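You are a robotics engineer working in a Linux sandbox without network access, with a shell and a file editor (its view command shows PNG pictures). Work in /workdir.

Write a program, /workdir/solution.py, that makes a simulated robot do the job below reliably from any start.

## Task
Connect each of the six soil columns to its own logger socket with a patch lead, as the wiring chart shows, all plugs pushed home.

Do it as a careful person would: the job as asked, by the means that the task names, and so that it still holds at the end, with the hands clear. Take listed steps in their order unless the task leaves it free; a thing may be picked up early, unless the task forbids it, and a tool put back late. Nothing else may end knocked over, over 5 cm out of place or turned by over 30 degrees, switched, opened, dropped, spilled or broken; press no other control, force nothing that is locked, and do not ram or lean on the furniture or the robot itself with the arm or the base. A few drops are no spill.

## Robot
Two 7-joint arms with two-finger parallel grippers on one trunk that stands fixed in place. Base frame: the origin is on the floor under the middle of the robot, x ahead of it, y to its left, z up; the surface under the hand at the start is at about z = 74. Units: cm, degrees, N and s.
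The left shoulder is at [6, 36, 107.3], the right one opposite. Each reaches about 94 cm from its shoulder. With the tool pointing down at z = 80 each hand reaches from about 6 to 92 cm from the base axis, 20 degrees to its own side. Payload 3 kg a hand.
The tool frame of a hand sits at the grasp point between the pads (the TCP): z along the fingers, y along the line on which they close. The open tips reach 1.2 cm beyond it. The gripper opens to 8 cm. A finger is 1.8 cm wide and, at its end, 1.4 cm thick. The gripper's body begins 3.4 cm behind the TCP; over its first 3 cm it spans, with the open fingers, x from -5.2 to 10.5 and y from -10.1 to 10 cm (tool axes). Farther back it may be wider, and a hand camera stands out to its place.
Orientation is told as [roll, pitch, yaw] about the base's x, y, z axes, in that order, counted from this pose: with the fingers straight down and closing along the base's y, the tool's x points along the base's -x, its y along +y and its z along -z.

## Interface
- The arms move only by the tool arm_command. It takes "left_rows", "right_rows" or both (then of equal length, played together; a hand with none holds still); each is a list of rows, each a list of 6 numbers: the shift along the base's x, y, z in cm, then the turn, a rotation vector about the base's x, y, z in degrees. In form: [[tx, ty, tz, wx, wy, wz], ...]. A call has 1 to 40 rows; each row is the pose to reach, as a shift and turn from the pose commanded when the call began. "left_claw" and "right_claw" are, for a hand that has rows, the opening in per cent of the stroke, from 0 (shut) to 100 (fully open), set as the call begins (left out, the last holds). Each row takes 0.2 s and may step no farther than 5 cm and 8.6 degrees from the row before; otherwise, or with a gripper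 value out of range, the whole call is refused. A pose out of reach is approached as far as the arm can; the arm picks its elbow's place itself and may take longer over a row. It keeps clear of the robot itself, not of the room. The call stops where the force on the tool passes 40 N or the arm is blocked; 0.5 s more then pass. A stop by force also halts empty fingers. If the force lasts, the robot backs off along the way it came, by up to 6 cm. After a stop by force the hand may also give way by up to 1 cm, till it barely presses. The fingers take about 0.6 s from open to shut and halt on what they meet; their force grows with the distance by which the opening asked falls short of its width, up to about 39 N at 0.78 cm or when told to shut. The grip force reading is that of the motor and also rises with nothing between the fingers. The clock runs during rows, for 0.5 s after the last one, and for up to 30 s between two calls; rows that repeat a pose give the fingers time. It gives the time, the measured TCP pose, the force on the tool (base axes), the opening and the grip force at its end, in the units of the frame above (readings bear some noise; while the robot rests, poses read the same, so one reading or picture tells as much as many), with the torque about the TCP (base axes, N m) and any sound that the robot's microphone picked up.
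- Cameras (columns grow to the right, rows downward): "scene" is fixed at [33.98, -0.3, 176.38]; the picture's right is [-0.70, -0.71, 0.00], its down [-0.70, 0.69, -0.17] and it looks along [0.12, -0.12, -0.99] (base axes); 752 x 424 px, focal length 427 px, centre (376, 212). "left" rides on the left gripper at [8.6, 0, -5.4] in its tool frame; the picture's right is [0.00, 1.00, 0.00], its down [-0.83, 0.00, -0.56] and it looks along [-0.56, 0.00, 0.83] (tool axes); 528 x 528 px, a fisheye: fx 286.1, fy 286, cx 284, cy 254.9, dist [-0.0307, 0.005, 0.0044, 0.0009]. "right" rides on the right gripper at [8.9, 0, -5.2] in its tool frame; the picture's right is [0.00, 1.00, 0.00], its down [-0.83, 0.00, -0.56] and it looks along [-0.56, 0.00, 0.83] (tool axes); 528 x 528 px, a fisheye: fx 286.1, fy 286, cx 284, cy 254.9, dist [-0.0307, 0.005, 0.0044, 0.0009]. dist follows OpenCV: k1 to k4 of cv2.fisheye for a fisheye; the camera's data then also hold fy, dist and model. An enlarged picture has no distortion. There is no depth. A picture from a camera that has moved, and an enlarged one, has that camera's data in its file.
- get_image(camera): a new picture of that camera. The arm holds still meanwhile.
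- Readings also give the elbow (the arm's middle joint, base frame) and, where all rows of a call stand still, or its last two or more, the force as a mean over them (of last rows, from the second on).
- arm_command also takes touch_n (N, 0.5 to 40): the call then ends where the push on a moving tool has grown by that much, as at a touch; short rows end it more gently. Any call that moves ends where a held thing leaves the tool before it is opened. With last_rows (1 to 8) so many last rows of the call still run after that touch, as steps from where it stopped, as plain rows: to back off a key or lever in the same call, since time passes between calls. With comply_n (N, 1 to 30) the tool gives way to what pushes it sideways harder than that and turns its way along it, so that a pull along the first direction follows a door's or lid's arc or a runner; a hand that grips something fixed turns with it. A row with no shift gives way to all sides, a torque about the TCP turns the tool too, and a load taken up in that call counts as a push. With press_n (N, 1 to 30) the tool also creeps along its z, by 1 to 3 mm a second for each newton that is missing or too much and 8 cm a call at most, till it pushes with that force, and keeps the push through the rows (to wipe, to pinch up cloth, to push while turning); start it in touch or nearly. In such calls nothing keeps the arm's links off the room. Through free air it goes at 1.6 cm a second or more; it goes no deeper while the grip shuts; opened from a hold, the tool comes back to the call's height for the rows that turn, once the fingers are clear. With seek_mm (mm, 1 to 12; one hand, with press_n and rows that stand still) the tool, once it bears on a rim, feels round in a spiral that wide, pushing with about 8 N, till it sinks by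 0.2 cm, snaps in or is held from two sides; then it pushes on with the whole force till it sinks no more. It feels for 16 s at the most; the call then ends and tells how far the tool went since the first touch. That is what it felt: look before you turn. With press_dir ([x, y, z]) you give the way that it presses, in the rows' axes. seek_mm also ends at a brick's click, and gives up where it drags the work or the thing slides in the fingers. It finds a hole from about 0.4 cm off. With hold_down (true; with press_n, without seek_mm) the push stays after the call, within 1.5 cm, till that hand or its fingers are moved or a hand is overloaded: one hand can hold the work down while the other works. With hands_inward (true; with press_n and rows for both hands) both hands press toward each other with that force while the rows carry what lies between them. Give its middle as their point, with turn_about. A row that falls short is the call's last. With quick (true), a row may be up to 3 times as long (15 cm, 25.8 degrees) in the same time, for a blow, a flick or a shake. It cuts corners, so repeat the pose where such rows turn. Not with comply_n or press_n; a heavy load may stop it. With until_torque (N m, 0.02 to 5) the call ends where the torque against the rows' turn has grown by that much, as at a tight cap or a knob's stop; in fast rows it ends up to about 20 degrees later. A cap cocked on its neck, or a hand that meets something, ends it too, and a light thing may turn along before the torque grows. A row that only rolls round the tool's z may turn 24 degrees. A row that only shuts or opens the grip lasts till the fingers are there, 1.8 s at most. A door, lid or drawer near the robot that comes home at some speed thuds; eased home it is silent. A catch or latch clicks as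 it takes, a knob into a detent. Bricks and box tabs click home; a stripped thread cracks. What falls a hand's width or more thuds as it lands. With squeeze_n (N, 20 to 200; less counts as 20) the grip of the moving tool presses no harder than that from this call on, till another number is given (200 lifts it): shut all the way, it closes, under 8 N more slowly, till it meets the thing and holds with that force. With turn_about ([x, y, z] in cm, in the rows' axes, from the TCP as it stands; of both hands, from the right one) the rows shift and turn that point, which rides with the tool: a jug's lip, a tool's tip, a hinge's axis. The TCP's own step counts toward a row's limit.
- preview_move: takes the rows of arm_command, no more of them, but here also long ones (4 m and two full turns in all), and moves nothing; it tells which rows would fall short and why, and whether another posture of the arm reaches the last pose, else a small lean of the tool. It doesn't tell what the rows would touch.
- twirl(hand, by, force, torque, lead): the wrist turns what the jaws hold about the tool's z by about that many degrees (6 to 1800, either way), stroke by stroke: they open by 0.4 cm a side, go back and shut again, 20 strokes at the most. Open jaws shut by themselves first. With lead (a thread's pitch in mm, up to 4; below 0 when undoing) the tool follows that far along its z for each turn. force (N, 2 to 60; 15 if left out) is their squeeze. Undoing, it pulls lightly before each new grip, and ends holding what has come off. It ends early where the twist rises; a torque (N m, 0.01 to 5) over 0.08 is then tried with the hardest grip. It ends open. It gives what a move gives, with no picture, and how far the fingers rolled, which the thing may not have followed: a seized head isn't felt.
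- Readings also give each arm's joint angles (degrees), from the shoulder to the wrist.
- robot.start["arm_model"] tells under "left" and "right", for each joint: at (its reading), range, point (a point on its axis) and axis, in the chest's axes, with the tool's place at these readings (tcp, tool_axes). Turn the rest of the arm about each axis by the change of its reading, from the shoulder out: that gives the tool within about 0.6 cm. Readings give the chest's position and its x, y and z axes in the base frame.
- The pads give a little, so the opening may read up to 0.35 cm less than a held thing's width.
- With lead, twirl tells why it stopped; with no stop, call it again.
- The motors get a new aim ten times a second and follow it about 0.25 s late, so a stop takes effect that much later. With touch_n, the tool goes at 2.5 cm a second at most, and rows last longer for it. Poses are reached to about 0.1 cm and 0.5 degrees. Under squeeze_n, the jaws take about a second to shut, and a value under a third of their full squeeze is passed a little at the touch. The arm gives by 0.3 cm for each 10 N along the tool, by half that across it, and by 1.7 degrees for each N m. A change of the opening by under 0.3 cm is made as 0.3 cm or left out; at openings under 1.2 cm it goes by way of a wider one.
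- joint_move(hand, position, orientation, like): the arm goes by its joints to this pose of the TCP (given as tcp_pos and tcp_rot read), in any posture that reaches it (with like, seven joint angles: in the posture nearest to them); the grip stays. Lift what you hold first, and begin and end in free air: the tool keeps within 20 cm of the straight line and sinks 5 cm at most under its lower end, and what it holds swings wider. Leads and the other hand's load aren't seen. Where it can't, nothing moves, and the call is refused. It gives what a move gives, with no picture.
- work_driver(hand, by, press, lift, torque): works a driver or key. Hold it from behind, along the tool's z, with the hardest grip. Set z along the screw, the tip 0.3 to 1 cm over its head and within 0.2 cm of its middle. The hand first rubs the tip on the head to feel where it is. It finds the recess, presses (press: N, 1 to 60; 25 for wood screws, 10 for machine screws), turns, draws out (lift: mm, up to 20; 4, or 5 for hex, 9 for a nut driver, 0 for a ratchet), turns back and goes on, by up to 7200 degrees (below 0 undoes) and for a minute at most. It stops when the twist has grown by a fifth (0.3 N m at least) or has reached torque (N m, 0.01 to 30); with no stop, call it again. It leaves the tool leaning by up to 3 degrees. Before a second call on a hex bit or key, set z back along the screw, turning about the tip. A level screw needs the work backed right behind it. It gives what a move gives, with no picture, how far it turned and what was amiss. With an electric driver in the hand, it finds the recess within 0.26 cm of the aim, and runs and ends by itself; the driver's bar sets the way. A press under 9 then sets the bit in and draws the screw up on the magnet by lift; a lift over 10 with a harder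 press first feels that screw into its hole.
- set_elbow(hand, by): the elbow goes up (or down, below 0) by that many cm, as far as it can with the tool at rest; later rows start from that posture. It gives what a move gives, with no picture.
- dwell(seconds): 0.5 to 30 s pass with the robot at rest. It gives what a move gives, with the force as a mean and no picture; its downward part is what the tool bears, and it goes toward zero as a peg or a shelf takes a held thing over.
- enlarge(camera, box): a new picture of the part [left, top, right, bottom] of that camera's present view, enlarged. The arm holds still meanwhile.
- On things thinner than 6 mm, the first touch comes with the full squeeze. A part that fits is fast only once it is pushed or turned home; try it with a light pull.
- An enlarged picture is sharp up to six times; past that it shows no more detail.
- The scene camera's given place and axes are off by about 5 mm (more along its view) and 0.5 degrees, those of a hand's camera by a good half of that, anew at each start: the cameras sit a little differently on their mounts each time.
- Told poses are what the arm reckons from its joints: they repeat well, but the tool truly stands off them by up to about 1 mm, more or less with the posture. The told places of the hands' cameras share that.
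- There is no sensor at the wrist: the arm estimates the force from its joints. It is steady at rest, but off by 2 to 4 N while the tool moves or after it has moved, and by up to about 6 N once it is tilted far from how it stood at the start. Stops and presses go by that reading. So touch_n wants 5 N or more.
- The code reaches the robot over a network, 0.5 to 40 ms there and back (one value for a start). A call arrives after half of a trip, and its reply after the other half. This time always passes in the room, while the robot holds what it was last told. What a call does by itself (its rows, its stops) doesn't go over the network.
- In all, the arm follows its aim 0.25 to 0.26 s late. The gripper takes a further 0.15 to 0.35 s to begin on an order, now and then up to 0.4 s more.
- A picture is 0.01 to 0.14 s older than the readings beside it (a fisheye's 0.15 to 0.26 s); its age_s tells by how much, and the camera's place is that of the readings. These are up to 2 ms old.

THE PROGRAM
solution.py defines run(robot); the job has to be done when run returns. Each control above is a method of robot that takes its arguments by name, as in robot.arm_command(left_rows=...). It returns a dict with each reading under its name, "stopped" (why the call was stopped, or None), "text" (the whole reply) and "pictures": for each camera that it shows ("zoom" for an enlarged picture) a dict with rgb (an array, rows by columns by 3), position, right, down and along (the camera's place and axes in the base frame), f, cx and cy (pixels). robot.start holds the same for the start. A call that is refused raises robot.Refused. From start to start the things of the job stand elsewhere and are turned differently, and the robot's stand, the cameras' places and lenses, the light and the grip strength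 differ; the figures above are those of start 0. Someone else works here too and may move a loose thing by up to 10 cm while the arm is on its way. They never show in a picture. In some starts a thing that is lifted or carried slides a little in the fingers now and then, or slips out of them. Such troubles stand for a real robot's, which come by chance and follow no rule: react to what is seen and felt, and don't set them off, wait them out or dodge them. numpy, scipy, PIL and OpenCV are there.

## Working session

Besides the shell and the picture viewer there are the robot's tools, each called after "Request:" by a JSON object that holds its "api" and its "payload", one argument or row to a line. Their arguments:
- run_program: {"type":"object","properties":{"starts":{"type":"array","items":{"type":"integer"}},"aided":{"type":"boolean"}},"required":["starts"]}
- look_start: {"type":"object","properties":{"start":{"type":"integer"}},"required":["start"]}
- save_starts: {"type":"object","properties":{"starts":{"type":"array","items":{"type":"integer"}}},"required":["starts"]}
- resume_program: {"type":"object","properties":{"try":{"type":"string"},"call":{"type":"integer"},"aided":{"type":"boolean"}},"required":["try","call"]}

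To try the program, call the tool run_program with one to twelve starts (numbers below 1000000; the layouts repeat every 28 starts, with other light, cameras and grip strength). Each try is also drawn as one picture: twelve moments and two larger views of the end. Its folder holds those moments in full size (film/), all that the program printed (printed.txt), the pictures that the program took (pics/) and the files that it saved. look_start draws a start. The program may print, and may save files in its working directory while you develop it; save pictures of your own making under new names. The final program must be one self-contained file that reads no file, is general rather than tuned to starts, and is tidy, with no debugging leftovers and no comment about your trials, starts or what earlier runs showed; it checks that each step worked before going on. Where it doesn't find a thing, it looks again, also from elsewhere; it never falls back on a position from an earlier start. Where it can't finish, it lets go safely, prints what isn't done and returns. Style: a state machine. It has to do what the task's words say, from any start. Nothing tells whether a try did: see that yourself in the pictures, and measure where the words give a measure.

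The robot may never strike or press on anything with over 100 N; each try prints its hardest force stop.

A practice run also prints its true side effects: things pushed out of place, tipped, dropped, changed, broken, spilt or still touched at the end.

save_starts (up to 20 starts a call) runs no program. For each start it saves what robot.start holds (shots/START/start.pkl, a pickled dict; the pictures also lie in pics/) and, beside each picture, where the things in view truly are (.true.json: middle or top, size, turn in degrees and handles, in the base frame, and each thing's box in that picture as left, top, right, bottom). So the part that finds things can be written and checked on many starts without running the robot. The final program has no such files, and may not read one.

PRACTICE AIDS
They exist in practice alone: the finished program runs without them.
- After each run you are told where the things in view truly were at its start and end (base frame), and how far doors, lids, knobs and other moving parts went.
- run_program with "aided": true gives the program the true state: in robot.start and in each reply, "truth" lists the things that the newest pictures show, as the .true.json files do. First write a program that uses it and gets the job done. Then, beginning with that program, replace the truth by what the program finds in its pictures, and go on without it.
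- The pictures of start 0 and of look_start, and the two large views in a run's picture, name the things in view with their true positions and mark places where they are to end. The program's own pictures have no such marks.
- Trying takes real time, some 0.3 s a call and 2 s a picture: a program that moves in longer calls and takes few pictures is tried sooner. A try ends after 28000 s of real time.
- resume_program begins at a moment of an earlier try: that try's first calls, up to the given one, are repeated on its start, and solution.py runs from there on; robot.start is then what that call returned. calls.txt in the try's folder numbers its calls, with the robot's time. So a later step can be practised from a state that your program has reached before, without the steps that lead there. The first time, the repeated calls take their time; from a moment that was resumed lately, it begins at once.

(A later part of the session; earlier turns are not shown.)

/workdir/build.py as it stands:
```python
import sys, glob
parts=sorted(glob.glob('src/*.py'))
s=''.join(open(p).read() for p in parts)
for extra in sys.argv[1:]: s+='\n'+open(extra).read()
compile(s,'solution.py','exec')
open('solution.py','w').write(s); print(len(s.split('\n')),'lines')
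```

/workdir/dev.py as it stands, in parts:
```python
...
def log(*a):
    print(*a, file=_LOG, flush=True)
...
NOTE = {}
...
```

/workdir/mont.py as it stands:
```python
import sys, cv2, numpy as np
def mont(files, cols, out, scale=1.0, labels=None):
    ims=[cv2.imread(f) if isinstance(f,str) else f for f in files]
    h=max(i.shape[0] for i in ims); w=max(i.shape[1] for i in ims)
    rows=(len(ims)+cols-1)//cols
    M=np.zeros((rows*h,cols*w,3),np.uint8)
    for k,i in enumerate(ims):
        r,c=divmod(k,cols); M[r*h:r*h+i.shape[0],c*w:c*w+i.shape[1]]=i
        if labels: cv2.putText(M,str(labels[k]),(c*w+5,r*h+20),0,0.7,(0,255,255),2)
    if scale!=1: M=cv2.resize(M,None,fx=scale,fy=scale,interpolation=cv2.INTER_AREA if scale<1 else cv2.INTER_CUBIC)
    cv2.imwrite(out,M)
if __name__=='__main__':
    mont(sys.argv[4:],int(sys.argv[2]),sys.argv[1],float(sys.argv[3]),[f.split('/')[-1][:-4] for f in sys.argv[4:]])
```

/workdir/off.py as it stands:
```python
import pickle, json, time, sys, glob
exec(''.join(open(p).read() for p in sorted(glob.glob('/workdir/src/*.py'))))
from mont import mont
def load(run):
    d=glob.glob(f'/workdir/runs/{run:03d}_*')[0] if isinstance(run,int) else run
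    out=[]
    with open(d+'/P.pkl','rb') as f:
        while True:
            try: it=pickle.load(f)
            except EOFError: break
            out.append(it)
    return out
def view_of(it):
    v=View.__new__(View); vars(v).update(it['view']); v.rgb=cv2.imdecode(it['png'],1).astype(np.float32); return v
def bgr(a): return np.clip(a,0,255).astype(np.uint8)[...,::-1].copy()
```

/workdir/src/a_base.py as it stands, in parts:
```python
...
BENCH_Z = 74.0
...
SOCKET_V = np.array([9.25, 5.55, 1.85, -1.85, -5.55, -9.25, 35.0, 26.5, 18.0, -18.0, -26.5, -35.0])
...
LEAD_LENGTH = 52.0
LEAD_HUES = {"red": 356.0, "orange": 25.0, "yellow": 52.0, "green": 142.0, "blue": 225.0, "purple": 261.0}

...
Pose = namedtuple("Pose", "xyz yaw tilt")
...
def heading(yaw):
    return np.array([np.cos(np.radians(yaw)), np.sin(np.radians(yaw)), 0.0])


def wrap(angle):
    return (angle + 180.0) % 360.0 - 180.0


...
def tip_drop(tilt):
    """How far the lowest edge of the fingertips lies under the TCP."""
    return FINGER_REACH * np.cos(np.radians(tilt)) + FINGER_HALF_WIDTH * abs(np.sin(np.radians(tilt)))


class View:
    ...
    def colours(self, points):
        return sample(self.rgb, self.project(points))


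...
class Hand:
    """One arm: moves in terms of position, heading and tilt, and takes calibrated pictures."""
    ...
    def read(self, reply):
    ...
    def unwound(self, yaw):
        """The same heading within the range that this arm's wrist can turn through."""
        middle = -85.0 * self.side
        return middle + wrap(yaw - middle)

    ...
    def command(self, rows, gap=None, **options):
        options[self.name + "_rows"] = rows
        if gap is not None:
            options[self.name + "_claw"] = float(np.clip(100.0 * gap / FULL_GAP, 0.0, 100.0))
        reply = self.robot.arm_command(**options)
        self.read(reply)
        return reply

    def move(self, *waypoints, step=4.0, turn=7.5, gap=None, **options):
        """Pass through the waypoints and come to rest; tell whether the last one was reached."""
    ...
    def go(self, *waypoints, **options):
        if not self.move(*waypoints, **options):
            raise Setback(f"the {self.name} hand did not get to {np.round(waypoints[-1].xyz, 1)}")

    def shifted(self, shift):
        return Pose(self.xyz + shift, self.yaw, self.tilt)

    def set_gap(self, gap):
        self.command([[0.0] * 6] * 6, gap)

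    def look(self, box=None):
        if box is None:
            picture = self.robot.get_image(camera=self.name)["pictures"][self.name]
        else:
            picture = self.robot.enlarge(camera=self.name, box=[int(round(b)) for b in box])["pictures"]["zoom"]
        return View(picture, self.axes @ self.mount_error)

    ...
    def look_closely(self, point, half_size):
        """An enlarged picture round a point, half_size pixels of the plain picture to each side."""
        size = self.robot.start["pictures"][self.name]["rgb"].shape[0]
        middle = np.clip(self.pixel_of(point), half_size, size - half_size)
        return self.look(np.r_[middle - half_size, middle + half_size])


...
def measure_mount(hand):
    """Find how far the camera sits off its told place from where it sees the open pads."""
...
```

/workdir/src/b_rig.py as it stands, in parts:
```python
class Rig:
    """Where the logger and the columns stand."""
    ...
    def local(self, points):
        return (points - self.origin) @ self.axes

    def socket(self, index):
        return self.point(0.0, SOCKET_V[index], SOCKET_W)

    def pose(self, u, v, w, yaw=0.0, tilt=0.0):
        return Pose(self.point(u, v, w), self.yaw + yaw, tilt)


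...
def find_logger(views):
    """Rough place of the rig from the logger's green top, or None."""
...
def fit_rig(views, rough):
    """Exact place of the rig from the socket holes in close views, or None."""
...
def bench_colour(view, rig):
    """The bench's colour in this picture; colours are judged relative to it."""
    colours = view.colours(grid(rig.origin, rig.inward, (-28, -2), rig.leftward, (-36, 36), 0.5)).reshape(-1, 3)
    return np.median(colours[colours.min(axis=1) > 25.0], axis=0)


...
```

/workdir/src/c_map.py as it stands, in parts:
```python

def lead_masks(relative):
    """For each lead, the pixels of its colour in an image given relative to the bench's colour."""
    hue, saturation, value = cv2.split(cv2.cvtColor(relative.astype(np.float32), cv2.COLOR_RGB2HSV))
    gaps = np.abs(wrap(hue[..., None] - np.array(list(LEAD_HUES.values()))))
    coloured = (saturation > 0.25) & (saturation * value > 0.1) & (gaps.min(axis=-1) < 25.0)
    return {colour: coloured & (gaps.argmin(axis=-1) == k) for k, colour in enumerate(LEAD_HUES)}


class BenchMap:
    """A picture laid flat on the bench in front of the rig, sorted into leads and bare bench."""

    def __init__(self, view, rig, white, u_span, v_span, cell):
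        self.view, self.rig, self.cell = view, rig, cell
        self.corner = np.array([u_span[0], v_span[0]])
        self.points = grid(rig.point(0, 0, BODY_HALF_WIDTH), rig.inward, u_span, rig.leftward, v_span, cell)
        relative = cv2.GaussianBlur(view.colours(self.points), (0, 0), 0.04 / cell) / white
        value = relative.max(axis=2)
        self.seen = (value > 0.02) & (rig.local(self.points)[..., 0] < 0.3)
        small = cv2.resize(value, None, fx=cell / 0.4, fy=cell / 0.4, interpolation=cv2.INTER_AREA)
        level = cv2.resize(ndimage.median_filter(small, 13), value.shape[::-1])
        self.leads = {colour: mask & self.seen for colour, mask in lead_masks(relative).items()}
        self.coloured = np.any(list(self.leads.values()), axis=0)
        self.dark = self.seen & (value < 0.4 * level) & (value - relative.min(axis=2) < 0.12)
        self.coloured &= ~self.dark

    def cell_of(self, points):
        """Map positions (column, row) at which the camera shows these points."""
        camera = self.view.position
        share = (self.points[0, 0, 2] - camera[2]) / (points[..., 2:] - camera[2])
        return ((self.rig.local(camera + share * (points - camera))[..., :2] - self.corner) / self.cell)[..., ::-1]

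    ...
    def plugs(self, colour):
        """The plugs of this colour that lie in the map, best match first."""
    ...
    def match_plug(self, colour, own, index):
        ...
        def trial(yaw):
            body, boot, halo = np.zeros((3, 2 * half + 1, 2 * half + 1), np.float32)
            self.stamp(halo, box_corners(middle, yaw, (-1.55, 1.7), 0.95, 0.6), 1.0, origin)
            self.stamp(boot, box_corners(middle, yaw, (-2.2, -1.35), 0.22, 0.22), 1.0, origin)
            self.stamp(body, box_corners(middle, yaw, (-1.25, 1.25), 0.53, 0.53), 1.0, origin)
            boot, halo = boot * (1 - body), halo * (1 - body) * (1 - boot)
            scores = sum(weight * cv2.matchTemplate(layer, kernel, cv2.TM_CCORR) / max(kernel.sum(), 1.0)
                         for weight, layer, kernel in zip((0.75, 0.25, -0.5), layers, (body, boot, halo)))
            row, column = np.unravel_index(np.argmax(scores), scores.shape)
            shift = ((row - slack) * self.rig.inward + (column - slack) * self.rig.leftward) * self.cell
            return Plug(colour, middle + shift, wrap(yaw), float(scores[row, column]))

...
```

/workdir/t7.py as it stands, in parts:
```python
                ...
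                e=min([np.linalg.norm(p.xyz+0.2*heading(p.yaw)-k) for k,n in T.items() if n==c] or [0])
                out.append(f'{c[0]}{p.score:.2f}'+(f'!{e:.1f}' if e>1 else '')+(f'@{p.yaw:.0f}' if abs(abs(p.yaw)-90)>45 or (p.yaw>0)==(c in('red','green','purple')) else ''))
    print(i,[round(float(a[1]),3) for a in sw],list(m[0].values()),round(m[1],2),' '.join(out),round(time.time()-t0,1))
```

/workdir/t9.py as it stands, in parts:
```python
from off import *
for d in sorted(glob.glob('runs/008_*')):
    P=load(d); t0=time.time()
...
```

View /workdir/v/a.png

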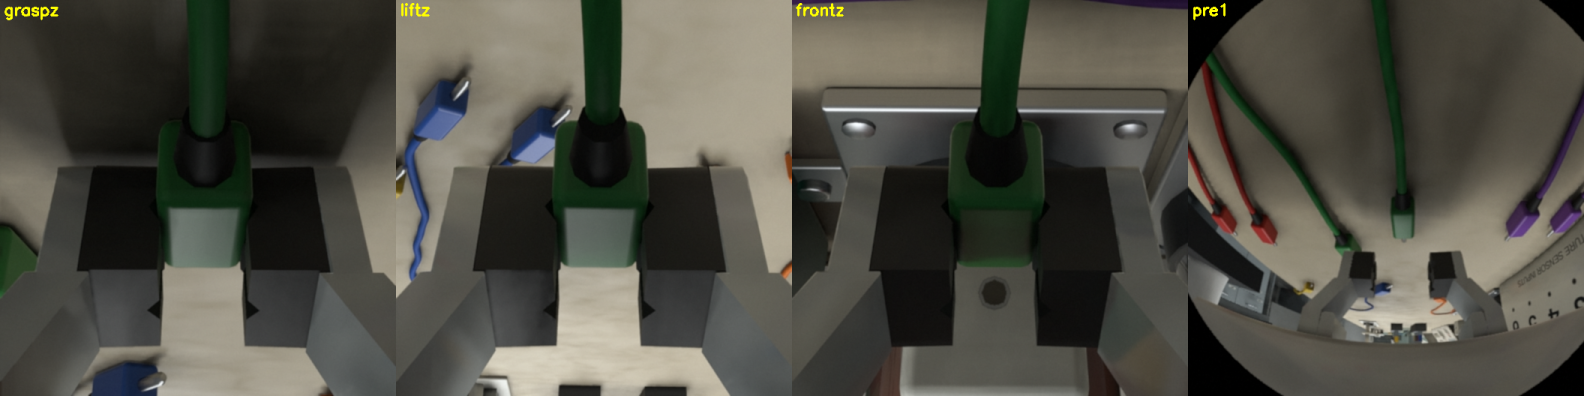

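```bash
cd /workdir && python3 - <<'E'
s=open('src/c_map.py').read()
s=s.replace('''        self.leads = {colour: mask & self.seen for colour, mask in lead_masks(relative).items()}
''','''        wide = cv2.getStructuringElement(cv2.MORPH_ELLIPSE, (int(2.8 / cell),) * 2)
        self.leads = {colour: mask & self.seen & (cv2.dilate(cv2.erode(mask.astype(np.uint8), wide), wide, iterations=2) == 0)
                      for colour, mask in lead_masks(relative).items()}
''')
open('src/c_map.py','w').write(s)
E
cat > e2.py <<'E'
def truth(robot, h, colour):
    o = robot.get_image(camera=h.name)
    return [(t['centre'], t.get('turn', t.get('yaw'))) for t in o.get('truth', []) if t['name'].startswith(colour) and 'plug' in t['name']]

def run(robot):
    hands = [Hand(robot, n) for n in ('left', 'right')]
    h = hands[0]
    h.mount_error, share = measure_mount(h)
    rig = find_logger([x.look() for x in hands])
    hands[1].go(Pose(np.array([40, -50, 108.0]), 0, 0))
    views = []
    for v in (24, 6):
        h.go(rig.pose(-11, v, 10, 0, 15))
        views.append(h.look())
    rig = fit_rig(views, rig)
    log('rig', rig.origin, rig.yaw)
    NOTE['rig'] = (rig.origin, rig.yaw)
    h.go(rig.pose(-14, 14, 26, 0, -15), gap=2.6)
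    view = h.look(); white = bench_colour(view, rig); NOTE['white'] = white
    M = BenchMap(view, rig, white, (-33, 0), (-25, 50), 0.1)
    p = max(M.plugs('green'), key=lambda p: p.xyz[0])
    log(p)
    for tilt, back, lift in ((20, 0.4, 0.15), (10, 0.4, 0.15), (30, 0.4, 0.15), (20, 0.0, 0.45), (20, 0.8, 0.15), (20, 0.4, 0.45)):
        h.go(Pose(p.xyz + [0, 0, 7] + 2 * heading(p.yaw), h.unwound(p.yaw), 20))
        view = h.look_closely(p.xyz, 100)
        u, v, _ = rig.local(p.xyz)
        M = BenchMap(view, rig, white, (u - 5, u + 5), (v - 5, v + 5), 0.05)
        p = min(M.plugs('green'), key=lambda q: np.linalg.norm(q.xyz - p.xyz))
        log('close', p, truth(robot, h, 'green'))
        g = p.xyz - back * heading(p.yaw); g[2] = BENCH_Z + tip_drop(tilt) + lift
        yaw = h.unwound(p.yaw)
        h.go(Pose(g + [0, 0, 3], yaw, tilt), Pose(g, yaw, tilt), step=1.5)
        h.set_gap(0)
        NOTE['grasp'] = (tilt, back, lift)
        h.look_closely(h.xyz, 50)
        h.go(h.shifted([0, 0, 8]))
        h.look_closely(h.xyz, 50)
        log('lifted', h.xyz, truth(robot, h, 'green'))
        if (tilt, back, lift) == (20, 0.4, 0.45): break
        h.go(Pose(g, yaw, tilt), step=2)
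        h.set_gap(2.6)
    above = g[2] - BENCH_Z - 0.6
    sv = SOCKET_V[7]
    h.go(rig.pose(-10, sv, 10, 0, 20), rig.pose(-5.5, sv, 4.5 + above, 0, 20), touch_n=10)
    h.look_closely(h.xyz, 50)
    log('front', h.xyz, truth(robot, h, 'green'))
    h.go(rig.pose(-3.4, sv, 4.5 + above, 0, 20), step=1)
    for u in np.arange(-3.1, -0.9, 0.15):
        ok = h.move(rig.pose(u, sv, 4.5 + above, 0, 20))
        if u > -2.2: log('   in', round(u, 2), truth(robot, h, 'green')[:2])
        if not ok or np.linalg.norm(h.force) > 30: break
    for u in np.arange(u - 0.15, -4.5, -0.2):
        ok = h.move(rig.pose(u, sv, 4.5 + above, 0, 20))
    log('out', truth(robot, h, 'green'))
    h.go(rig.pose(-3.6, sv + 0.3, 4.5 + above + 0.2, 0, 20))
    o = h.command([[0.0] * 6] * 5, press_n=28, press_dir=list(rig.inward), seek_mm=6)
    log(o['text'], list(o))
    log('seek', truth(robot, h, 'green'))
    h.set_gap(2.4)
    h.go(h.shifted([0, 0, 7]))
    h.look_closely(rig.socket(7), 60)
    log('released', truth(robot, h, 'green'))
    h.go(rig.pose(-14, 14, 26, 0, -15))
    h.look()
E
python3 build.py dev.py e2.py
```

```text
624 lines
```

Request:
{"api": "run_program", "payload": {
  "starts": [0],
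  "aided": true
}}

```text
start 0: the program crashed; ended at 69 s after 67 calls; force stops 0; side effects: none; picture: runs/009_start0/film.png
truly, at the start (base frame, cm): red patch lead middle [42.8, 5.7, 74.3]; red jack plug middle [38.5, -8.5, 74.6], turned 82.0 degrees; red jack plug middle [42.5, -9.1, 74.6], turned -121.0 degrees; yellow patch lead middle [34.9, -39.2, 73.4]; yellow jack plug middle [40.4, -25.5, 74.6], turned -68.0 degrees; yellow jack plug middle [43.9, -27.5, 74.6], turned -46.0 degrees; green patch lead middle [46.3, 5.1, 74.5]; green jack plug middle [48.9, -10.7, 74.6], turned 157.0 degrees; green jack plug middle [52.4, -6.5, 74.6], turned 2.0 degrees; blue patch lead middle [46.1, -35.1, 74.3]; blue jack plug middle [47.3, -20.1, 74.6], turned 107.0 degrees; blue jack plug middle [50.9, -21.9, 74.6], turned 18.0 degrees; purple patch lead middle [61.0, 8.2, 74.3]; purple jack plug middle [59.7, -6.5, 74.6], turned 124.0 degrees; purple jack plug middle [63.7, -6.3, 74.6], turned 68.0 degrees; orange patch lead middle [63.5, -40.0, 74.3]
truly, at the end (base frame, cm): red patch lead middle [42.9, 5.7, 74.3]; red jack plug middle [38.5, -8.5, 74.6], turned 83.0 degrees; red jack plug middle [42.5, -9.1, 74.6], turned 74.0 degrees; yellow patch lead middle [34.9, -39.2, 73.4]; yellow jack plug middle [40.4, -25.5, 74.6], turned -68.0 degrees; yellow jack plug middle [43.9, -27.5, 74.6], turned -46.0 degrees; green patch lead middle [47.3, 5.1, 74.5]; green jack plug middle [48.9, -10.6, 74.6], turned 107.0 degrees; green jack plug middle [52.9, -7.0, 74.6], turned -29.0 degrees; blue patch lead middle [46.1, -35.1, 74.3]; blue jack plug middle [47.3, -20.1, 74.6], turned 107.0 degrees; blue jack plug middle [50.9, -21.9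, 74.6], turned 18.0 degrees; purple patch lead middle [61.0, 8.2, 74.3]; purple jack plug middle [59.7, -6.5, 74.6], turned 124.0 degrees; purple jack plug middle [63.7, -6.3, 74.6], turned 68.0 degrees; orange patch lead middle [63.5, -40.0, 74.3]
Traceback (most recent call last):
  File "solution.py", line 587, in run
    p = min(M.plugs('green'), key=lambda q: np.linalg.norm(q.xyz - p.xyz))
ValueError: min() iterable argument is empty
```

```bash
cd /workdir && grep -E "^(close|lifted|Plug)|set_gap" runs/009_start0/log.txt | cut -c1-230; cat > t11.py <<'E'
from off import *
P=load(int(sys.argv[1]))
sel=[p for p in P][int(sys.argv[2]):int(sys.argv[3])]
mont([bgr(view_of(p).rgb) for p in sel],int(sys.argv[4]),'v/a.png',float(sys.argv[5]),[f"{p['n']} {p['note'].get('grasp','')}" for p in sel])
E
python3 t11.py 9 6 30 6 0.5
```

```text
Plug(colour='green', xyz=array([52.27254116, -6.47824767, 74.48835158]), yaw=np.float64(-85.0), score=0.7366625666618347)
close Plug(colour='green', xyz=array([52.42210169, -6.57890377, 74.48835158]), yaw=np.float64(-85.0), score=0.6932998895645142) [([48.9, -10.7, 74.6], 157.0), ([52.4, -6.5, 74.6], 2.0)]
#14 t18 l set_gap n6  gap>0.0 -> [52.36 -6.21 75.56] y-85.0 t19.9 F [-1.2 -0.3 -0.5] gap 1.08  
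lifted [52.36 -6.28 83.53] [([48.9, -10.7, 74.6], -175.0), ([52.4, -6.5, 82.6], 59.0)]
#19 t23 l set_gap n6  gap>2.6 -> [52.39 -6.15 75.61] y-85.0 t19.9 F [0.6 0.2 0. ] gap 2.6  
close Plug(colour='green', xyz=array([52.47210121, -6.57912279, 74.48835158]), yaw=np.float64(-85.0), score=0.6151592135429382) [([48.8, -10.7, 74.6], 167.0), ([52.5, -6.4, 74.6], 3.0)]
#23 t29 l set_gap n6  gap>0.0 -> [52.41 -6.16 75.49] y-85.1 t10.1 F [-0.8 -1.1  0.4] gap 1.12  
lifted [52.38 -6.19 83.51] [([48.8, -10.7, 74.6], -174.0), ([52.4, -6.5, 82.6], -56.0)]
#28 t34 l set_gap n6  gap>2.6 -> [52.46 -6.19 75.51] y-85.1 t9.7 F [ 0.8 -0.2  1. ] gap 2.6  
close Plug(colour='green', xyz=array([52.52210073, -6.57934181, 74.48835158]), yaw=np.float64(-87.0), score=0.6164886355400085) [([48.8, -10.7, 74.6], 163.0), ([52.5, -6.5, 74.6], -11.0)]
#32 t40 l set_gap n6  gap>0.0 -> [52.43 -6.17 75.57] y-87.2 t30.2 F [-0.3  0.1  0.3] gap 1.12  
lifted [52.4  -6.17 83.58] [([48.8, -10.7, 74.6], -177.0), ([52.5, -6.5, 82.6], -176.0)]
#37 t45 l set_gap n6  gap>2.6 -> [52.58 -6.2  75.58] y-87.0 t29.9 F [ 0.6 -1.1  1. ] gap 2.64  
close Plug(colour='green', xyz=array([52.62188075, -6.62977937, 74.48835158]), yaw=np.float64(-89.0), score=0.573471188545227) [([48.8, -10.7, 74.6], 166.0), ([52.6, -6.5, 74.6], -2.0)]
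#41 t51 l set_gap n6  gap>0.0 -> [52.61 -6.6  75.81] y-88.8 t20.2 F [ 0.2 -2.1  0.7] gap 1.08  
lifted [52.58 -6.61 83.77] [([48.8, -10.7, 74.6], 175.0), ([52.6, -6.5, 82.6], -164.0)]
#46 t56 l set_gap n6  gap>2.6 -> [52.65 -6.57 75.84] y-89.1 t20.1 F [-0.1 -1.6  1.3] gap 2.6  
close Plug(colour='green', xyz=array([ 48.80395765, -10.71309459,  74.48835158]), yaw=np.float64(-88.0), score=0.5751513242721558) [([48.8, -10.7, 74.6], 167.0), ([52.7, -6.6, 74.6], -13.0)]
#50 t62 l set_gap n6  gap>0.0 -> [48.83 -9.92 75.55] y-88.1 t20.0 F [ 0.2 -0.6  0.1] gap 1.08  
lifted [48.82 -9.88 83.54] [([48.9, -10.5, 82.6], 176.0), ([52.9, -6.9, 74.6], -2.0)]
#55 t67 l set_gap n6  gap>2.6 -> [48.8  -9.93 75.57] y-88.1 t20.0 F [ 0.3 -0.2 -0.7] gap 2.6  
```

View /workdir/v/a.png

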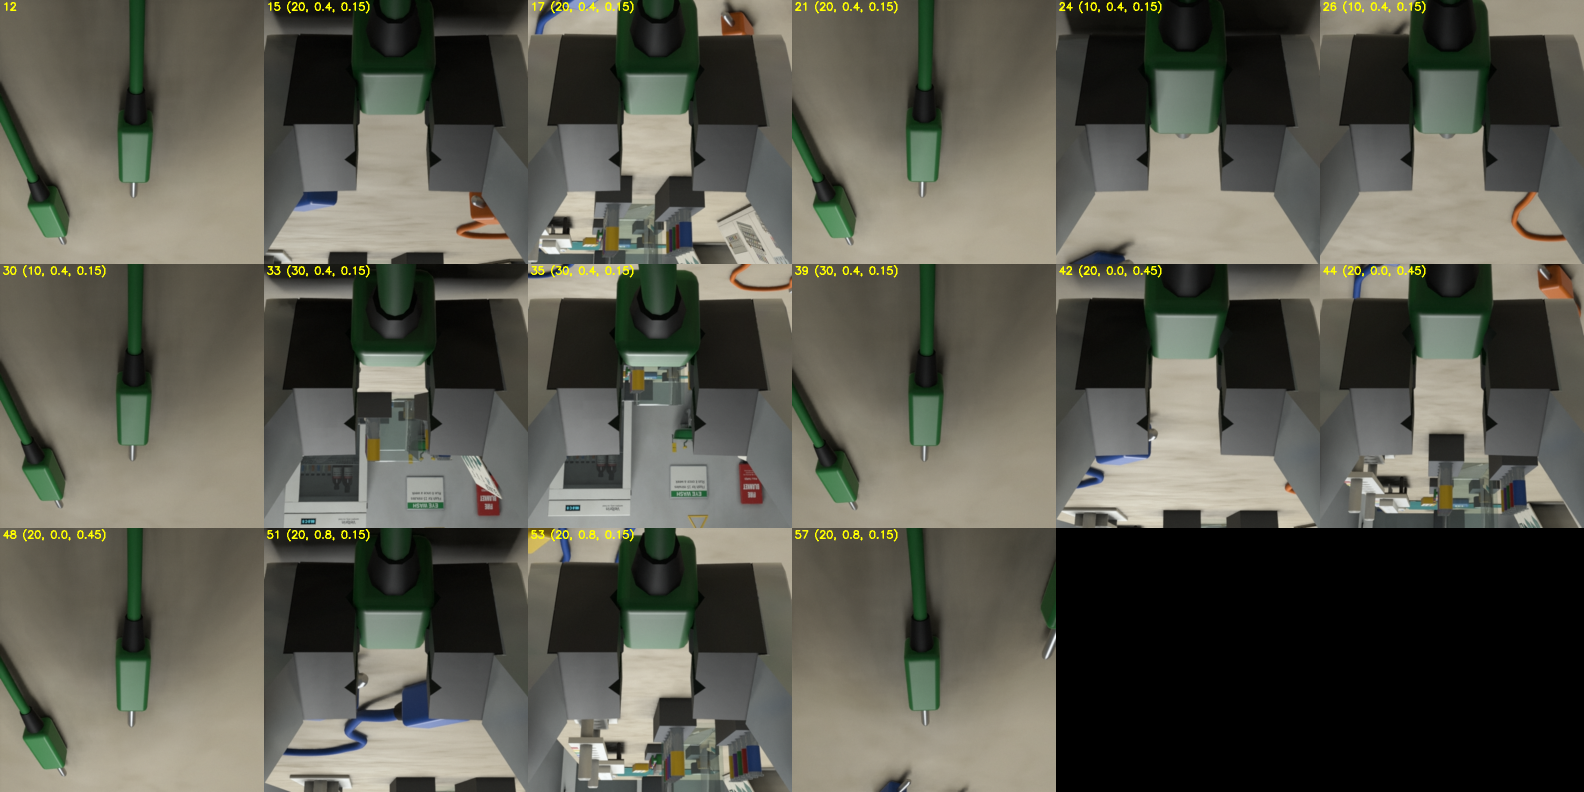

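```bash
cd /workdir && cat > t12.py <<'E'
from off import *
P=load(9); ims=[]
for p in P:
    if p['n'] in (12,48,57):
        v=view_of(p); rig=Rig(*p['note']['rig']); white=p['note']['white']
        c=p['xyz']-2*heading(p['yaw']); u,w,_=rig.local(c)
        M=BenchMap(v,rig,white,(u-5,u+5),(w-5,w+5),0.05)
        im=bgr(v.colours(M.points)); m=im.copy(); m[M.leads['green']]=(0,255,0); m[M.dark]=(255,255,255)
        rel=v.colours(M.points)/white
        h,s,val=cv2.split(cv2.cvtColor(rel.astype(np.float32),cv2.COLOR_RGB2HSV))
        ims+=[im,m,bgr(np.dstack([s*400]*3)),bgr(np.dstack([s*val*800]*3))]
        print(white,[(round(float(h[100,k])),round(float(s[100,k]),2),round(float(val[100,k]),2)) for k in range(60,200,12)])
mont(ims,4,'v/a.png',1.3)
E
python3 t12.py
```

```text
[134.5625   126.424805 110.03906 ] [(168, 0.03, 0.98), (167, 0.27, 1.17), (168, 0.26, 1.12), (167, 0.26, 1.07), (166, 0.26, 1.03), (203, 0.18, 0.2), (218, 0.17, 0.25), (138, 0.67, 0.48), (136, 0.66, 0.44), (126, 0.14, 0.44), (120, 0.03, 0.51), (113, 0.01, 0.57)]
[134.5625   126.424805 110.03906 ] [(158, 0.01, 1.09), (170, 0.25, 1.22), (168, 0.26, 1.18), (167, 0.26, 1.14), (167, 0.26, 1.1), (138, 0.66, 0.46), (206, 0.2, 0.19), (214, 0.17, 0.2), (138, 0.68, 0.55), (139, 0.69, 0.54), (139, 0.69, 0.55), (138, 0.68, 0.54)]
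[134.5625   126.424805 110.03906 ] [(208, 0.05, 1.1), (167, 0.26, 1.08), (170, 0.25, 1.05), (169, 0.26, 1.02), (169, 0.25, 0.97), (134, 0.68, 0.26), (215, 0.21, 0.24), (127, 0.6, 0.08), (134, 0.64, 0.38), (160, 0.06, 0.43), (149, 0.04, 0.51), (180, 0.01, 0.55)]
```

View /workdir/v/a.png

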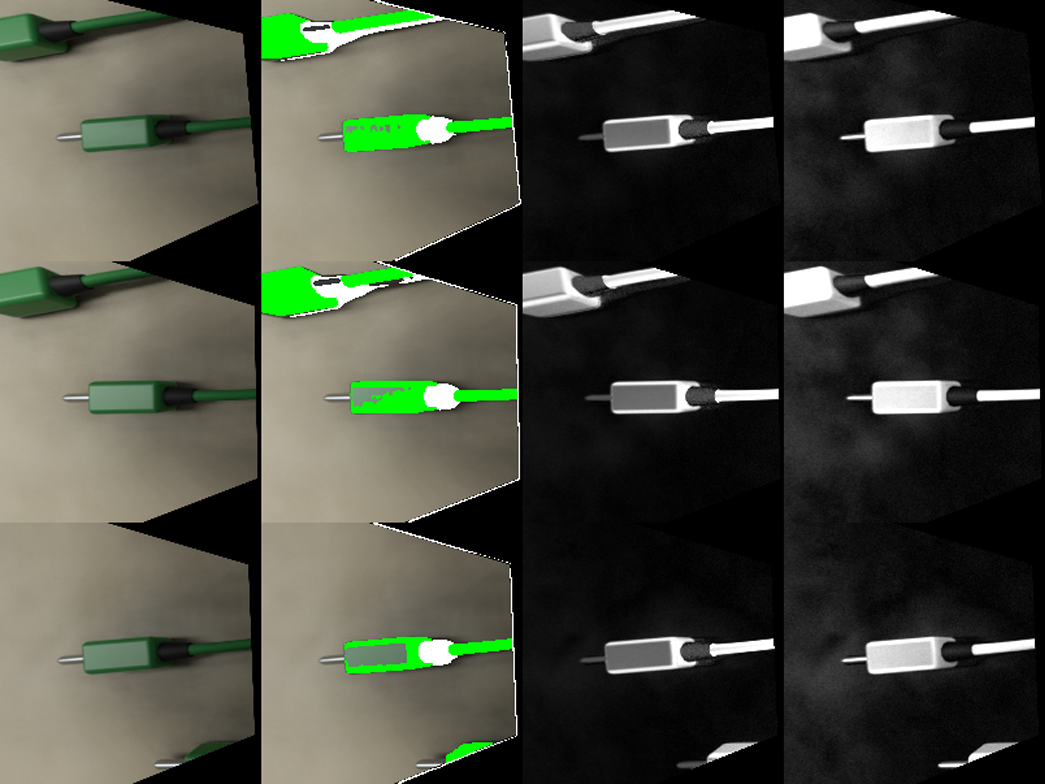

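```bash
cd /workdir && python3 - <<'E'
s=open('src/c_map.py').read()
a=s.index('def lead_masks'); b=s.index('class BenchMap')
s=s[:a]+'''def lead_masks(relative):
    """For each lead, the pixels of its colour in an image given relative to the bench's colour.

    Tints between the bench's beige and plain grey count as no colour; glare and blur only add those.
    """
    hue, saturation, value = cv2.split(cv2.cvtColor(relative.astype(np.float32), cv2.COLOR_RGB2HSV))
    tint = saturation * np.exp(1j * np.radians(hue))
    vividness = np.abs(tint - GREY_TINT * np.clip((tint / GREY_TINT).real, -0.3, 1.3))
    gaps = np.abs(wrap(np.angle(tint - GREY_TINT / 2, deg=True)[..., None] - np.array(list(LEAD_HUES.values()))))
    coloured = (vividness > 0.14) & (vividness * value > 0.06) & (gaps.min(axis=-1) < 35.0)
    return {colour: coloured & (gaps.argmin(axis=-1) == k) for k, colour in enumerate(LEAD_HUES)}


'''+s[b:]
s=s.replace("boot, halo = boot * (1 - body), halo * (1 - body) * (1 - boot)","body, boot, halo = body * (1 - boot), boot * (1 - body), halo * (1 - body) * (1 - boot)")
open('src/c_map.py','w').write(s)
s=open('src/a_base.py').read()
s=s.replace('''LEAD_HUES = {"red": 356.0, "orange": 25.0, "yellow": 52.0, "green": 142.0, "blue": 225.0, "purple": 261.0}''','''LEAD_HUES = {"red": 358.0, "orange": 26.0, "yellow": 52.0, "green": 135.0, "blue": 226.0, "purple": 268.0}
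GREY_TINT = 0.2 * np.exp(1j * np.radians(215.0))''')
open('src/a_base.py','w').write(s)
E
cat > t10.py <<'E'
from off import *
ims=[]
PAL=dict(red=(0,0,255),orange=(0,140,255),yellow=(0,255,255),green=(0,255,0),blue=(255,80,0),purple=(255,0,200))
for j,d in enumerate(sorted(glob.glob('runs/008_*'))):
    P=load(d); t0=time.time()
    rig=Rig(*P[-1]['note']['rig'])
    v=view_of(P[(8,13)[j%2]])
    M=BenchMap(v,rig,bench_colour(v,rig),(-33,1),(-44,44),0.1)
    im=bgr(v.colours(M.points))
    im[M.dark]=(255,255,255)
    for c in LEAD_HUES: im[M.leads[c]&~M.dark]=PAL[c]
    for c in LEAD_HUES:
        for p in M.plugs(c):
            q=M.cell_of(np.array([p.xyz,p.xyz+3*heading(p.yaw)])).astype(int)
            cv2.line(im,tuple(q[0]),tuple(q[1]),(0,0,0),1)
            cv2.putText(im,f'{c[0]}{p.score:.2f}',tuple(q[0]+[0,-10]),0,0.5,(0,0,0),1)
    ims.append(im); print(round(time.time()-t0,1),end=' ')
mont(ims,2,'v/a.png',0.9)
P=load(9)
for p in P:
    if p['n'] in (12,21,30,39,48,57):
        v=view_of(p); rig=Rig(*p['note']['rig']); white=p['note']['white']
        c=p['xyz']-2*heading(p['yaw']); u,w,_=rig.local(c)
        print([(q.xyz[:2].round(2).tolist(),round(q.yaw),round(q.score,2)) for q in BenchMap(v,rig,white,(u-5,u+5),(w-5,w+5),0.05).plugs('green')])
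E
python3 t10.py
```

```text
3.6 3.7 3.8 3.8 3.5 3.9 [([52.37, -6.56], -88, 0.85), ([48.7, -10.84], -89, 0.55)]
[([52.45, -6.57], -88, 0.86), ([48.68, -10.8], -89, 0.6)]
[([52.55, -6.56], -85, 0.86), ([48.73, -10.69], -89, 0.63)]
[([52.65, -6.63], -87, 0.85), ([48.73, -10.72], -89, 0.64)]
[([52.77, -6.67], -90, 0.88), ([48.75, -10.7], -89, 0.66)]
[([48.9, -10.81], -86, 0.84)]
```

View /workdir/v/a.png

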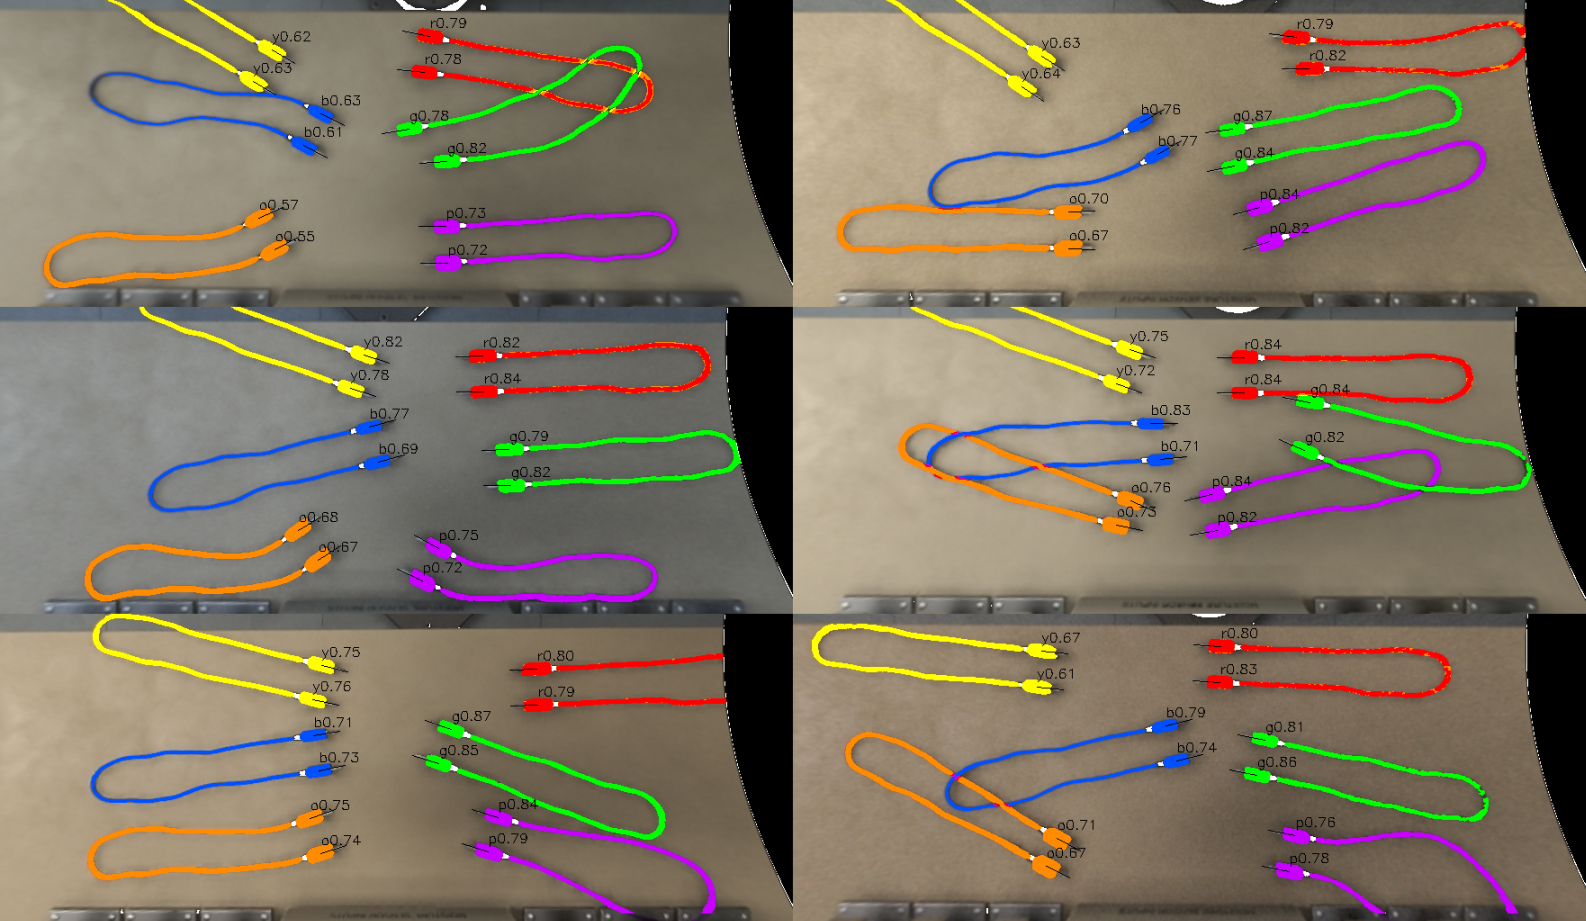

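```bash
cd /workdir && python3 - <<'E'
s=open('src/c_map.py').read()
s=s.replace("def lead_masks(relative):","def lead_masks(relative, blur):")
s=s.replace('''    Tints between the bench's beige and plain grey count as no colour; glare and blur only add those.
''','''    Tints between the bench's beige and plain grey count as no colour; glare and blur only add those.
    A blurred edge, up to blur pixels wide, is cut at half its height.
''')
s=s.replace('''    coloured = (vividness > 0.14) & (vividness * value > 0.06) & (gaps.min(axis=-1) < 35.0)
''','''    chroma = (vividness * value).astype(np.float32)
    least = np.maximum(0.05, 0.45 * cv2.dilate(chroma, np.ones((2 * blur + 1,) * 2)))
    coloured = (vividness > 0.13) & (chroma > least) & (gaps.min(axis=-1) < 35.0)
''')
s=s.replace("lead_masks(relative).items()","lead_masks(relative, round(0.3 / cell)).items()")
s=s.replace("(-1.55, 1.7), 0.95, 0.6)","(-1.7, 1.8), 1.05, 0.6)").replace("(-1.25, 1.25), 0.53, 0.53)","(-1.28, 1.28), 0.56, 0.56)")
open('src/c_map.py','w').write(s)
s=open('e2.py').read()
s=s.replace("h.look_closely(h.xyz, 50)","h.look_closely(h.xyz - [0, 0, 1.0], 50)")
s=s.replace("((20, 0.4, 0.15), (10, 0.4, 0.15), (30, 0.4, 0.15), (20, 0.0, 0.45), (20, 0.8, 0.15), (20, 0.4, 0.45))","((20, 0.4, 0.15), (5, 0.4, 0.15), (30, 0.4, 0.15), (20, -0.3, 0.7), (20, 1.0, 0.15), (20, 0.4, 0.45))")
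open('e2.py','w').write(s)
E
python3 t10.py; python3 build.py dev.py e2.py
```

```text
2.7 3.0 3.4 2.7 2.8 3.1 [([52.42, -6.61], -85, 0.82)]
[([52.45, -6.57], -86, 0.87)]
[([52.5, -6.56], -87, 0.83)]
[([52.65, -6.63], -86, 0.79)]
[([52.77, -6.67], -90, 0.87)]
[([48.9, -10.81], -85, 0.84)]
633 lines
```

Request:
{"api": "run_program", "payload": {
  "starts": [0],
  "aided": true
}}

```text
start 0: the program ran to its end; ended at 132 s after 123 calls; force stops 0; side effects: none; picture: runs/010_start0/film.png
truly, at the start (base frame, cm): red patch lead middle [42.8, 5.7, 74.3]; red jack plug middle [38.5, -8.5, 74.6], turned 82.0 degrees; red jack plug middle [42.5, -9.1, 74.6], turned -121.0 degrees; yellow patch lead middle [34.9, -39.2, 73.4]; yellow jack plug middle [40.4, -25.5, 74.6], turned -68.0 degrees; yellow jack plug middle [43.9, -27.5, 74.6], turned -46.0 degrees; green patch lead middle [46.3, 5.1, 74.5]; green jack plug middle [48.9, -10.7, 74.6], turned 157.0 degrees; green jack plug middle [52.4, -6.5, 74.6], turned 2.0 degrees; blue patch lead middle [46.1, -35.1, 74.3]; blue jack plug middle [47.3, -20.1, 74.6], turned 107.0 degrees; blue jack plug middle [50.9, -21.9, 74.6], turned 18.0 degrees; purple patch lead middle [61.0, 8.2, 74.3]; purple jack plug middle [59.7, -6.5, 74.6], turned 124.0 degrees; purple jack plug middle [63.7, -6.3, 74.6], turned 68.0 degrees; orange patch lead middle [63.5, -40.0, 74.3]
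truly, at the end (base frame, cm): red patch lead middle [42.8, 5.7, 74.3]; red jack plug middle [38.5, -8.5, 74.6], turned 84.0 degrees; red jack plug middle [42.5, -9.1, 74.6], turned 63.0 degrees; yellow patch lead middle [34.9, -39.2, 73.4]; yellow jack plug middle [40.4, -25.5, 74.6], turned -68.0 degrees; yellow jack plug middle [43.9, -27.5, 74.6], turned -46.0 degrees; green patch lead middle [47.4, 8.9, 75.4]; green jack plug middle [48.7, -10.4, 74.6], turned -110.0 degrees; green jack plug middle [65.9, 14.5, 78.5], turned -68.0 degrees; blue patch lead middle [46.1, -35.1, 74.3]; blue jack plug middle [47.3, -20.1, 74.6], turned 107.0 degrees; blue jack plug middle [50.9, -21.9, 74.6], turned 18.0 degrees; purple patch lead middle [61.0, 8.2, 74.3]; purple jack plug middle [59.7, -6.5, 74.6], turned 124.0 degrees; purple jack plug middle [63.7, -6.3, 74.6], turned 68.0 degrees; orange patch lead middle [63.5, -40.0, 74.3]
```

```bash
cd /workdir && sed -n '/^front/,$p' runs/010_start0/log.txt | grep -v " pic " | sed -e 's/np.float64//g; s/\[(\[48[^)]*)//' | cut -c1-210
```

```text
front [61.53 14.42 79.72] , ([61.8, 14.4, 78.5], 32.0)]
#65 t89 l  n5   -> [63.7  14.33 79.64] y0.0 t20.2 F [-0.6 -2.3 -0.8] gap 1.08  
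#66 t90 l  n3   -> [63.88 14.41 79.63] y-0.6 t19.9 F [-1.3 -3.  -1.9] gap 1.08  
#67 t91 l  n3   -> [64.19 14.44 79.64] y-0.1 t19.9 F [-0.2 -1.1 -0.7] gap 1.08  
#68 t92 l  n3   -> [64.24 14.39 79.63] y-0.1 t19.9 F [-0.2 -0.4 -0.6] gap 1.08  
#69 t94 l  n3   -> [64.33 14.45 79.7 ] y-0.4 t19.9 F [-2.5  1.7 -0.7] gap 1.08  
#70 t95 l  n3   -> [64.54 14.48 79.71] y-0.2 t20.0 F [-3.7  1.5  0. ] gap 1.08  
#71 t96 l  n3   -> [64.66 14.48 79.64] y-0.1 t20.4 F [-7.2  4.7  2.8] gap 1.08  
#72 t97 l  n3   -> [64.91 14.48 79.67] y-0.1 t20.1 F [-6.6  4.9  3.5] gap 1.08  
#73 t98 l  n3   -> [65.02 14.47 79.69] y-0.3 t19.7 F [-6.9  7.2  2.8] gap 1.08  
   in -2.05 , ([65.3, 14.5, 78.5], -139.0)]
#74 t99 l  n3   -> [65.05 14.46 79.68] y-0.3 t19.9 F [-10.7  10.7   4.2] gap 1.08  
   in -1.9 , ([65.4, 14.5, 78.5], -142.0)]
#75 t100 l  n3   -> [65.15 14.46 79.67] y-0.2 t20.0 F [-17.   13.    7.5] gap 1.08  
   in -1.75 , ([65.5, 14.5, 78.5], 174.0)]
#76 t101 l  n3   -> [65.28 14.43 79.63] y-0.2 t19.7 F [-23.   14.3   9. ] gap 1.12  
   in -1.6 , ([65.6, 14.4, 78.5], -139.0)]
#77 t102 l  n3   -> [65.55 14.43 79.62] y-0.3 t19.6 F [-22.7  15.6   7.3] gap 1.12  ['heard: snap']
   in -1.45 , ([65.8, 14.5, 78.5], -133.0)]
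#78 t104 l  n3   -> [65.59 14.44 79.62] y-0.6 t19.9 F [-27.1  16.    9.3] gap 1.12  
   in -1.3 , ([65.9, 14.5, 78.5], -129.0)]
#79 t105 l  n3   -> [65.6  14.44 79.62] y-0.2 t19.9 F [-27.3  18.4   9.2] gap 1.08  
#80 t106 l  n3   -> [65.6  14.44 79.63] y-0.1 t19.9 F [-22.5  17.3   6.1] gap 1.08  
#81 t107 l  n3   -> [65.59 14.45 79.62] y-0.1 t20.2 F [-13.1  16.8   4. ] gap 1.08  
#82 t108 l  n3   -> [65.58 14.43 79.61] y-0.2 t20.7 F [ 5.3 15.6  0.6] gap 1.08  
#83 t109 l  n3   -> [64.9  14.44 79.61] y-0.0 t20.6 F [10.  16.3 -2.9] gap 1.12  
#84 t110 l  n3   -> [64.13 13.27 79.71] y-1.6 t19.7 F [ 0.2 -1.3 -1.1] gap 1.12  ['heard: pop']
#85 t111 l  n3   -> [64.46 14.45 79.63] y-0.3 t20.0 F [ 0.7 -0.2 -1.3] gap 1.12  
#86 t112 l  n3   -> [64.23 14.38 79.66] y-0.1 t19.7 F [ 1.3 -0.8 -1.2] gap 1.12  
#87 t114 l  n3   -> [63.95 14.35 79.66] y-0.3 t20.1 F [-0.1 -0.5 -1.4] gap 1.12  
#88 t115 l  n3   -> [63.87 14.45 79.64] y-0.3 t20.1 F [ 0.  -0.9 -1.8] gap 1.08  
#89 t116 l  n3   -> [63.58 14.37 79.64] y0.0 t20.1 F [ 0.  -0.1 -1. ] gap 1.08  
#90 t117 l  n3   -> [63.39 14.37 79.65] y-0.8 t20.1 F [-0.2 -1.4 -0.8] gap 1.08  
#91 t118 l  n3   -> [63.27 14.4  79.65] y-0.3 t20.1 F [ 1.  -1.2 -1.6] gap 1.08  
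#92 t119 l  n3   -> [63.01 14.37 79.64] y-0.1 t19.7 F [ 1.6 -0.2 -1.1] gap 1.08  
#93 t120 l  n3   -> [62.75 14.39 79.74] y-0.3 t20.1 F [ 1.5 -1.6 -1.1] gap 1.08  
#94 t121 l  n3   -> [62.61 14.39 79.63] y-0.3 t20.1 F [ 0.4 -1.6  0.5] gap 1.08  
out , ([62.9, 14.4, 78.4], -102.0)]
#95 t122 l  n3   -> [63.47 14.71 79.86] y-0.1 t19.8 F [-0.3 -1.3 -2.2] gap 1.08  
#96 t126 l  n5 {'press_n': 28, 'press_dir': [(0.9999877688516355), (-0.0049459222727408205), (0.0)], 'seek_mm': 6}  -> [65.69 14.49 79.7 ] y-0.4 t17.6 F [-3.9 -1.1  2.1] gap 1.08 stopped in row 5 (left hand): i
t: 126.4
left_tcp_pos: [65.69, 14.49, 79.7]
left_tcp_rot: [0.0, -17.6, -0.4]
left_ft_force: [-3.9, -1.1, 2.1]
left_mean force: [-8.72, -1.59, -0.75]
left_ft_torque: [0.19, -0.14, -0.13]
left_finger_gap: 1.08
left_finger_force: 38.7
left_joint angles: [32.2, 36.5, -11.6, 118.7, 0.1, 9.2, 23.3]
left_elbow: [28.3, 23.87, 127.88]
right_tcp_pos: [40.0, -49.98, 108.01]
right_tcp_rot: [0.0, 0.0, 0.0]
right_ft_force: [0.1, 0.4, 0.6]
right_mean force: [0.14, -0.1, 0.56]
right_ft_torque: [0.14, -0.09, 0.03]
right_finger_gap: 8.0
right_finger_force: 0.2
right_joint angles: [-8.7, -33.5, -12.5, 148.9, -7.6, 64.2, -15.8]
right_elbow: [-4.89, -36.09, 138.09]
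left joints allow a turn about the tool's z of: [280.0, -140.0]
the left tool went since the first touch: [1.42, -0.15, -0.08]
chest position: [0.02, -0.0, 107.33]
chest axes: [[1.0, 0.0, 0.0001], [0.0, 1.0, 0.0], [-0.0001, 0.0, 1.0]]
heard: snap
stopped in row 5 (left hand): it sank and bears again, or is held from two sides; the commanded pose is now the measured one ['stopped', 'text', 't', 'left_tcp_pos', 'left_tcp_rot', 'left_ft_force', 'left_mean 
seek , ([65.9, 14.5, 78.5], -64.0)]
#97 t128 l set_gap n6  gap>2.4 -> [65.75 14.42 79.61] y-0.4 t17.6 F [-2.4 -0.8 -2. ] gap 2.39  
#98 t130 l  n4   -> [65.79 14.48 86.65] y-0.4 t17.6 F [ 0.1 -0.4 -2.3] gap 2.39  
released , ([65.9, 14.5, 78.5], -68.0)]
#100 t132 l  n8   -> [52.9   1.96 99.83] y-0.3 t-15.0 F [-0.6 -0.1 -1. ] gap 2.39  
```

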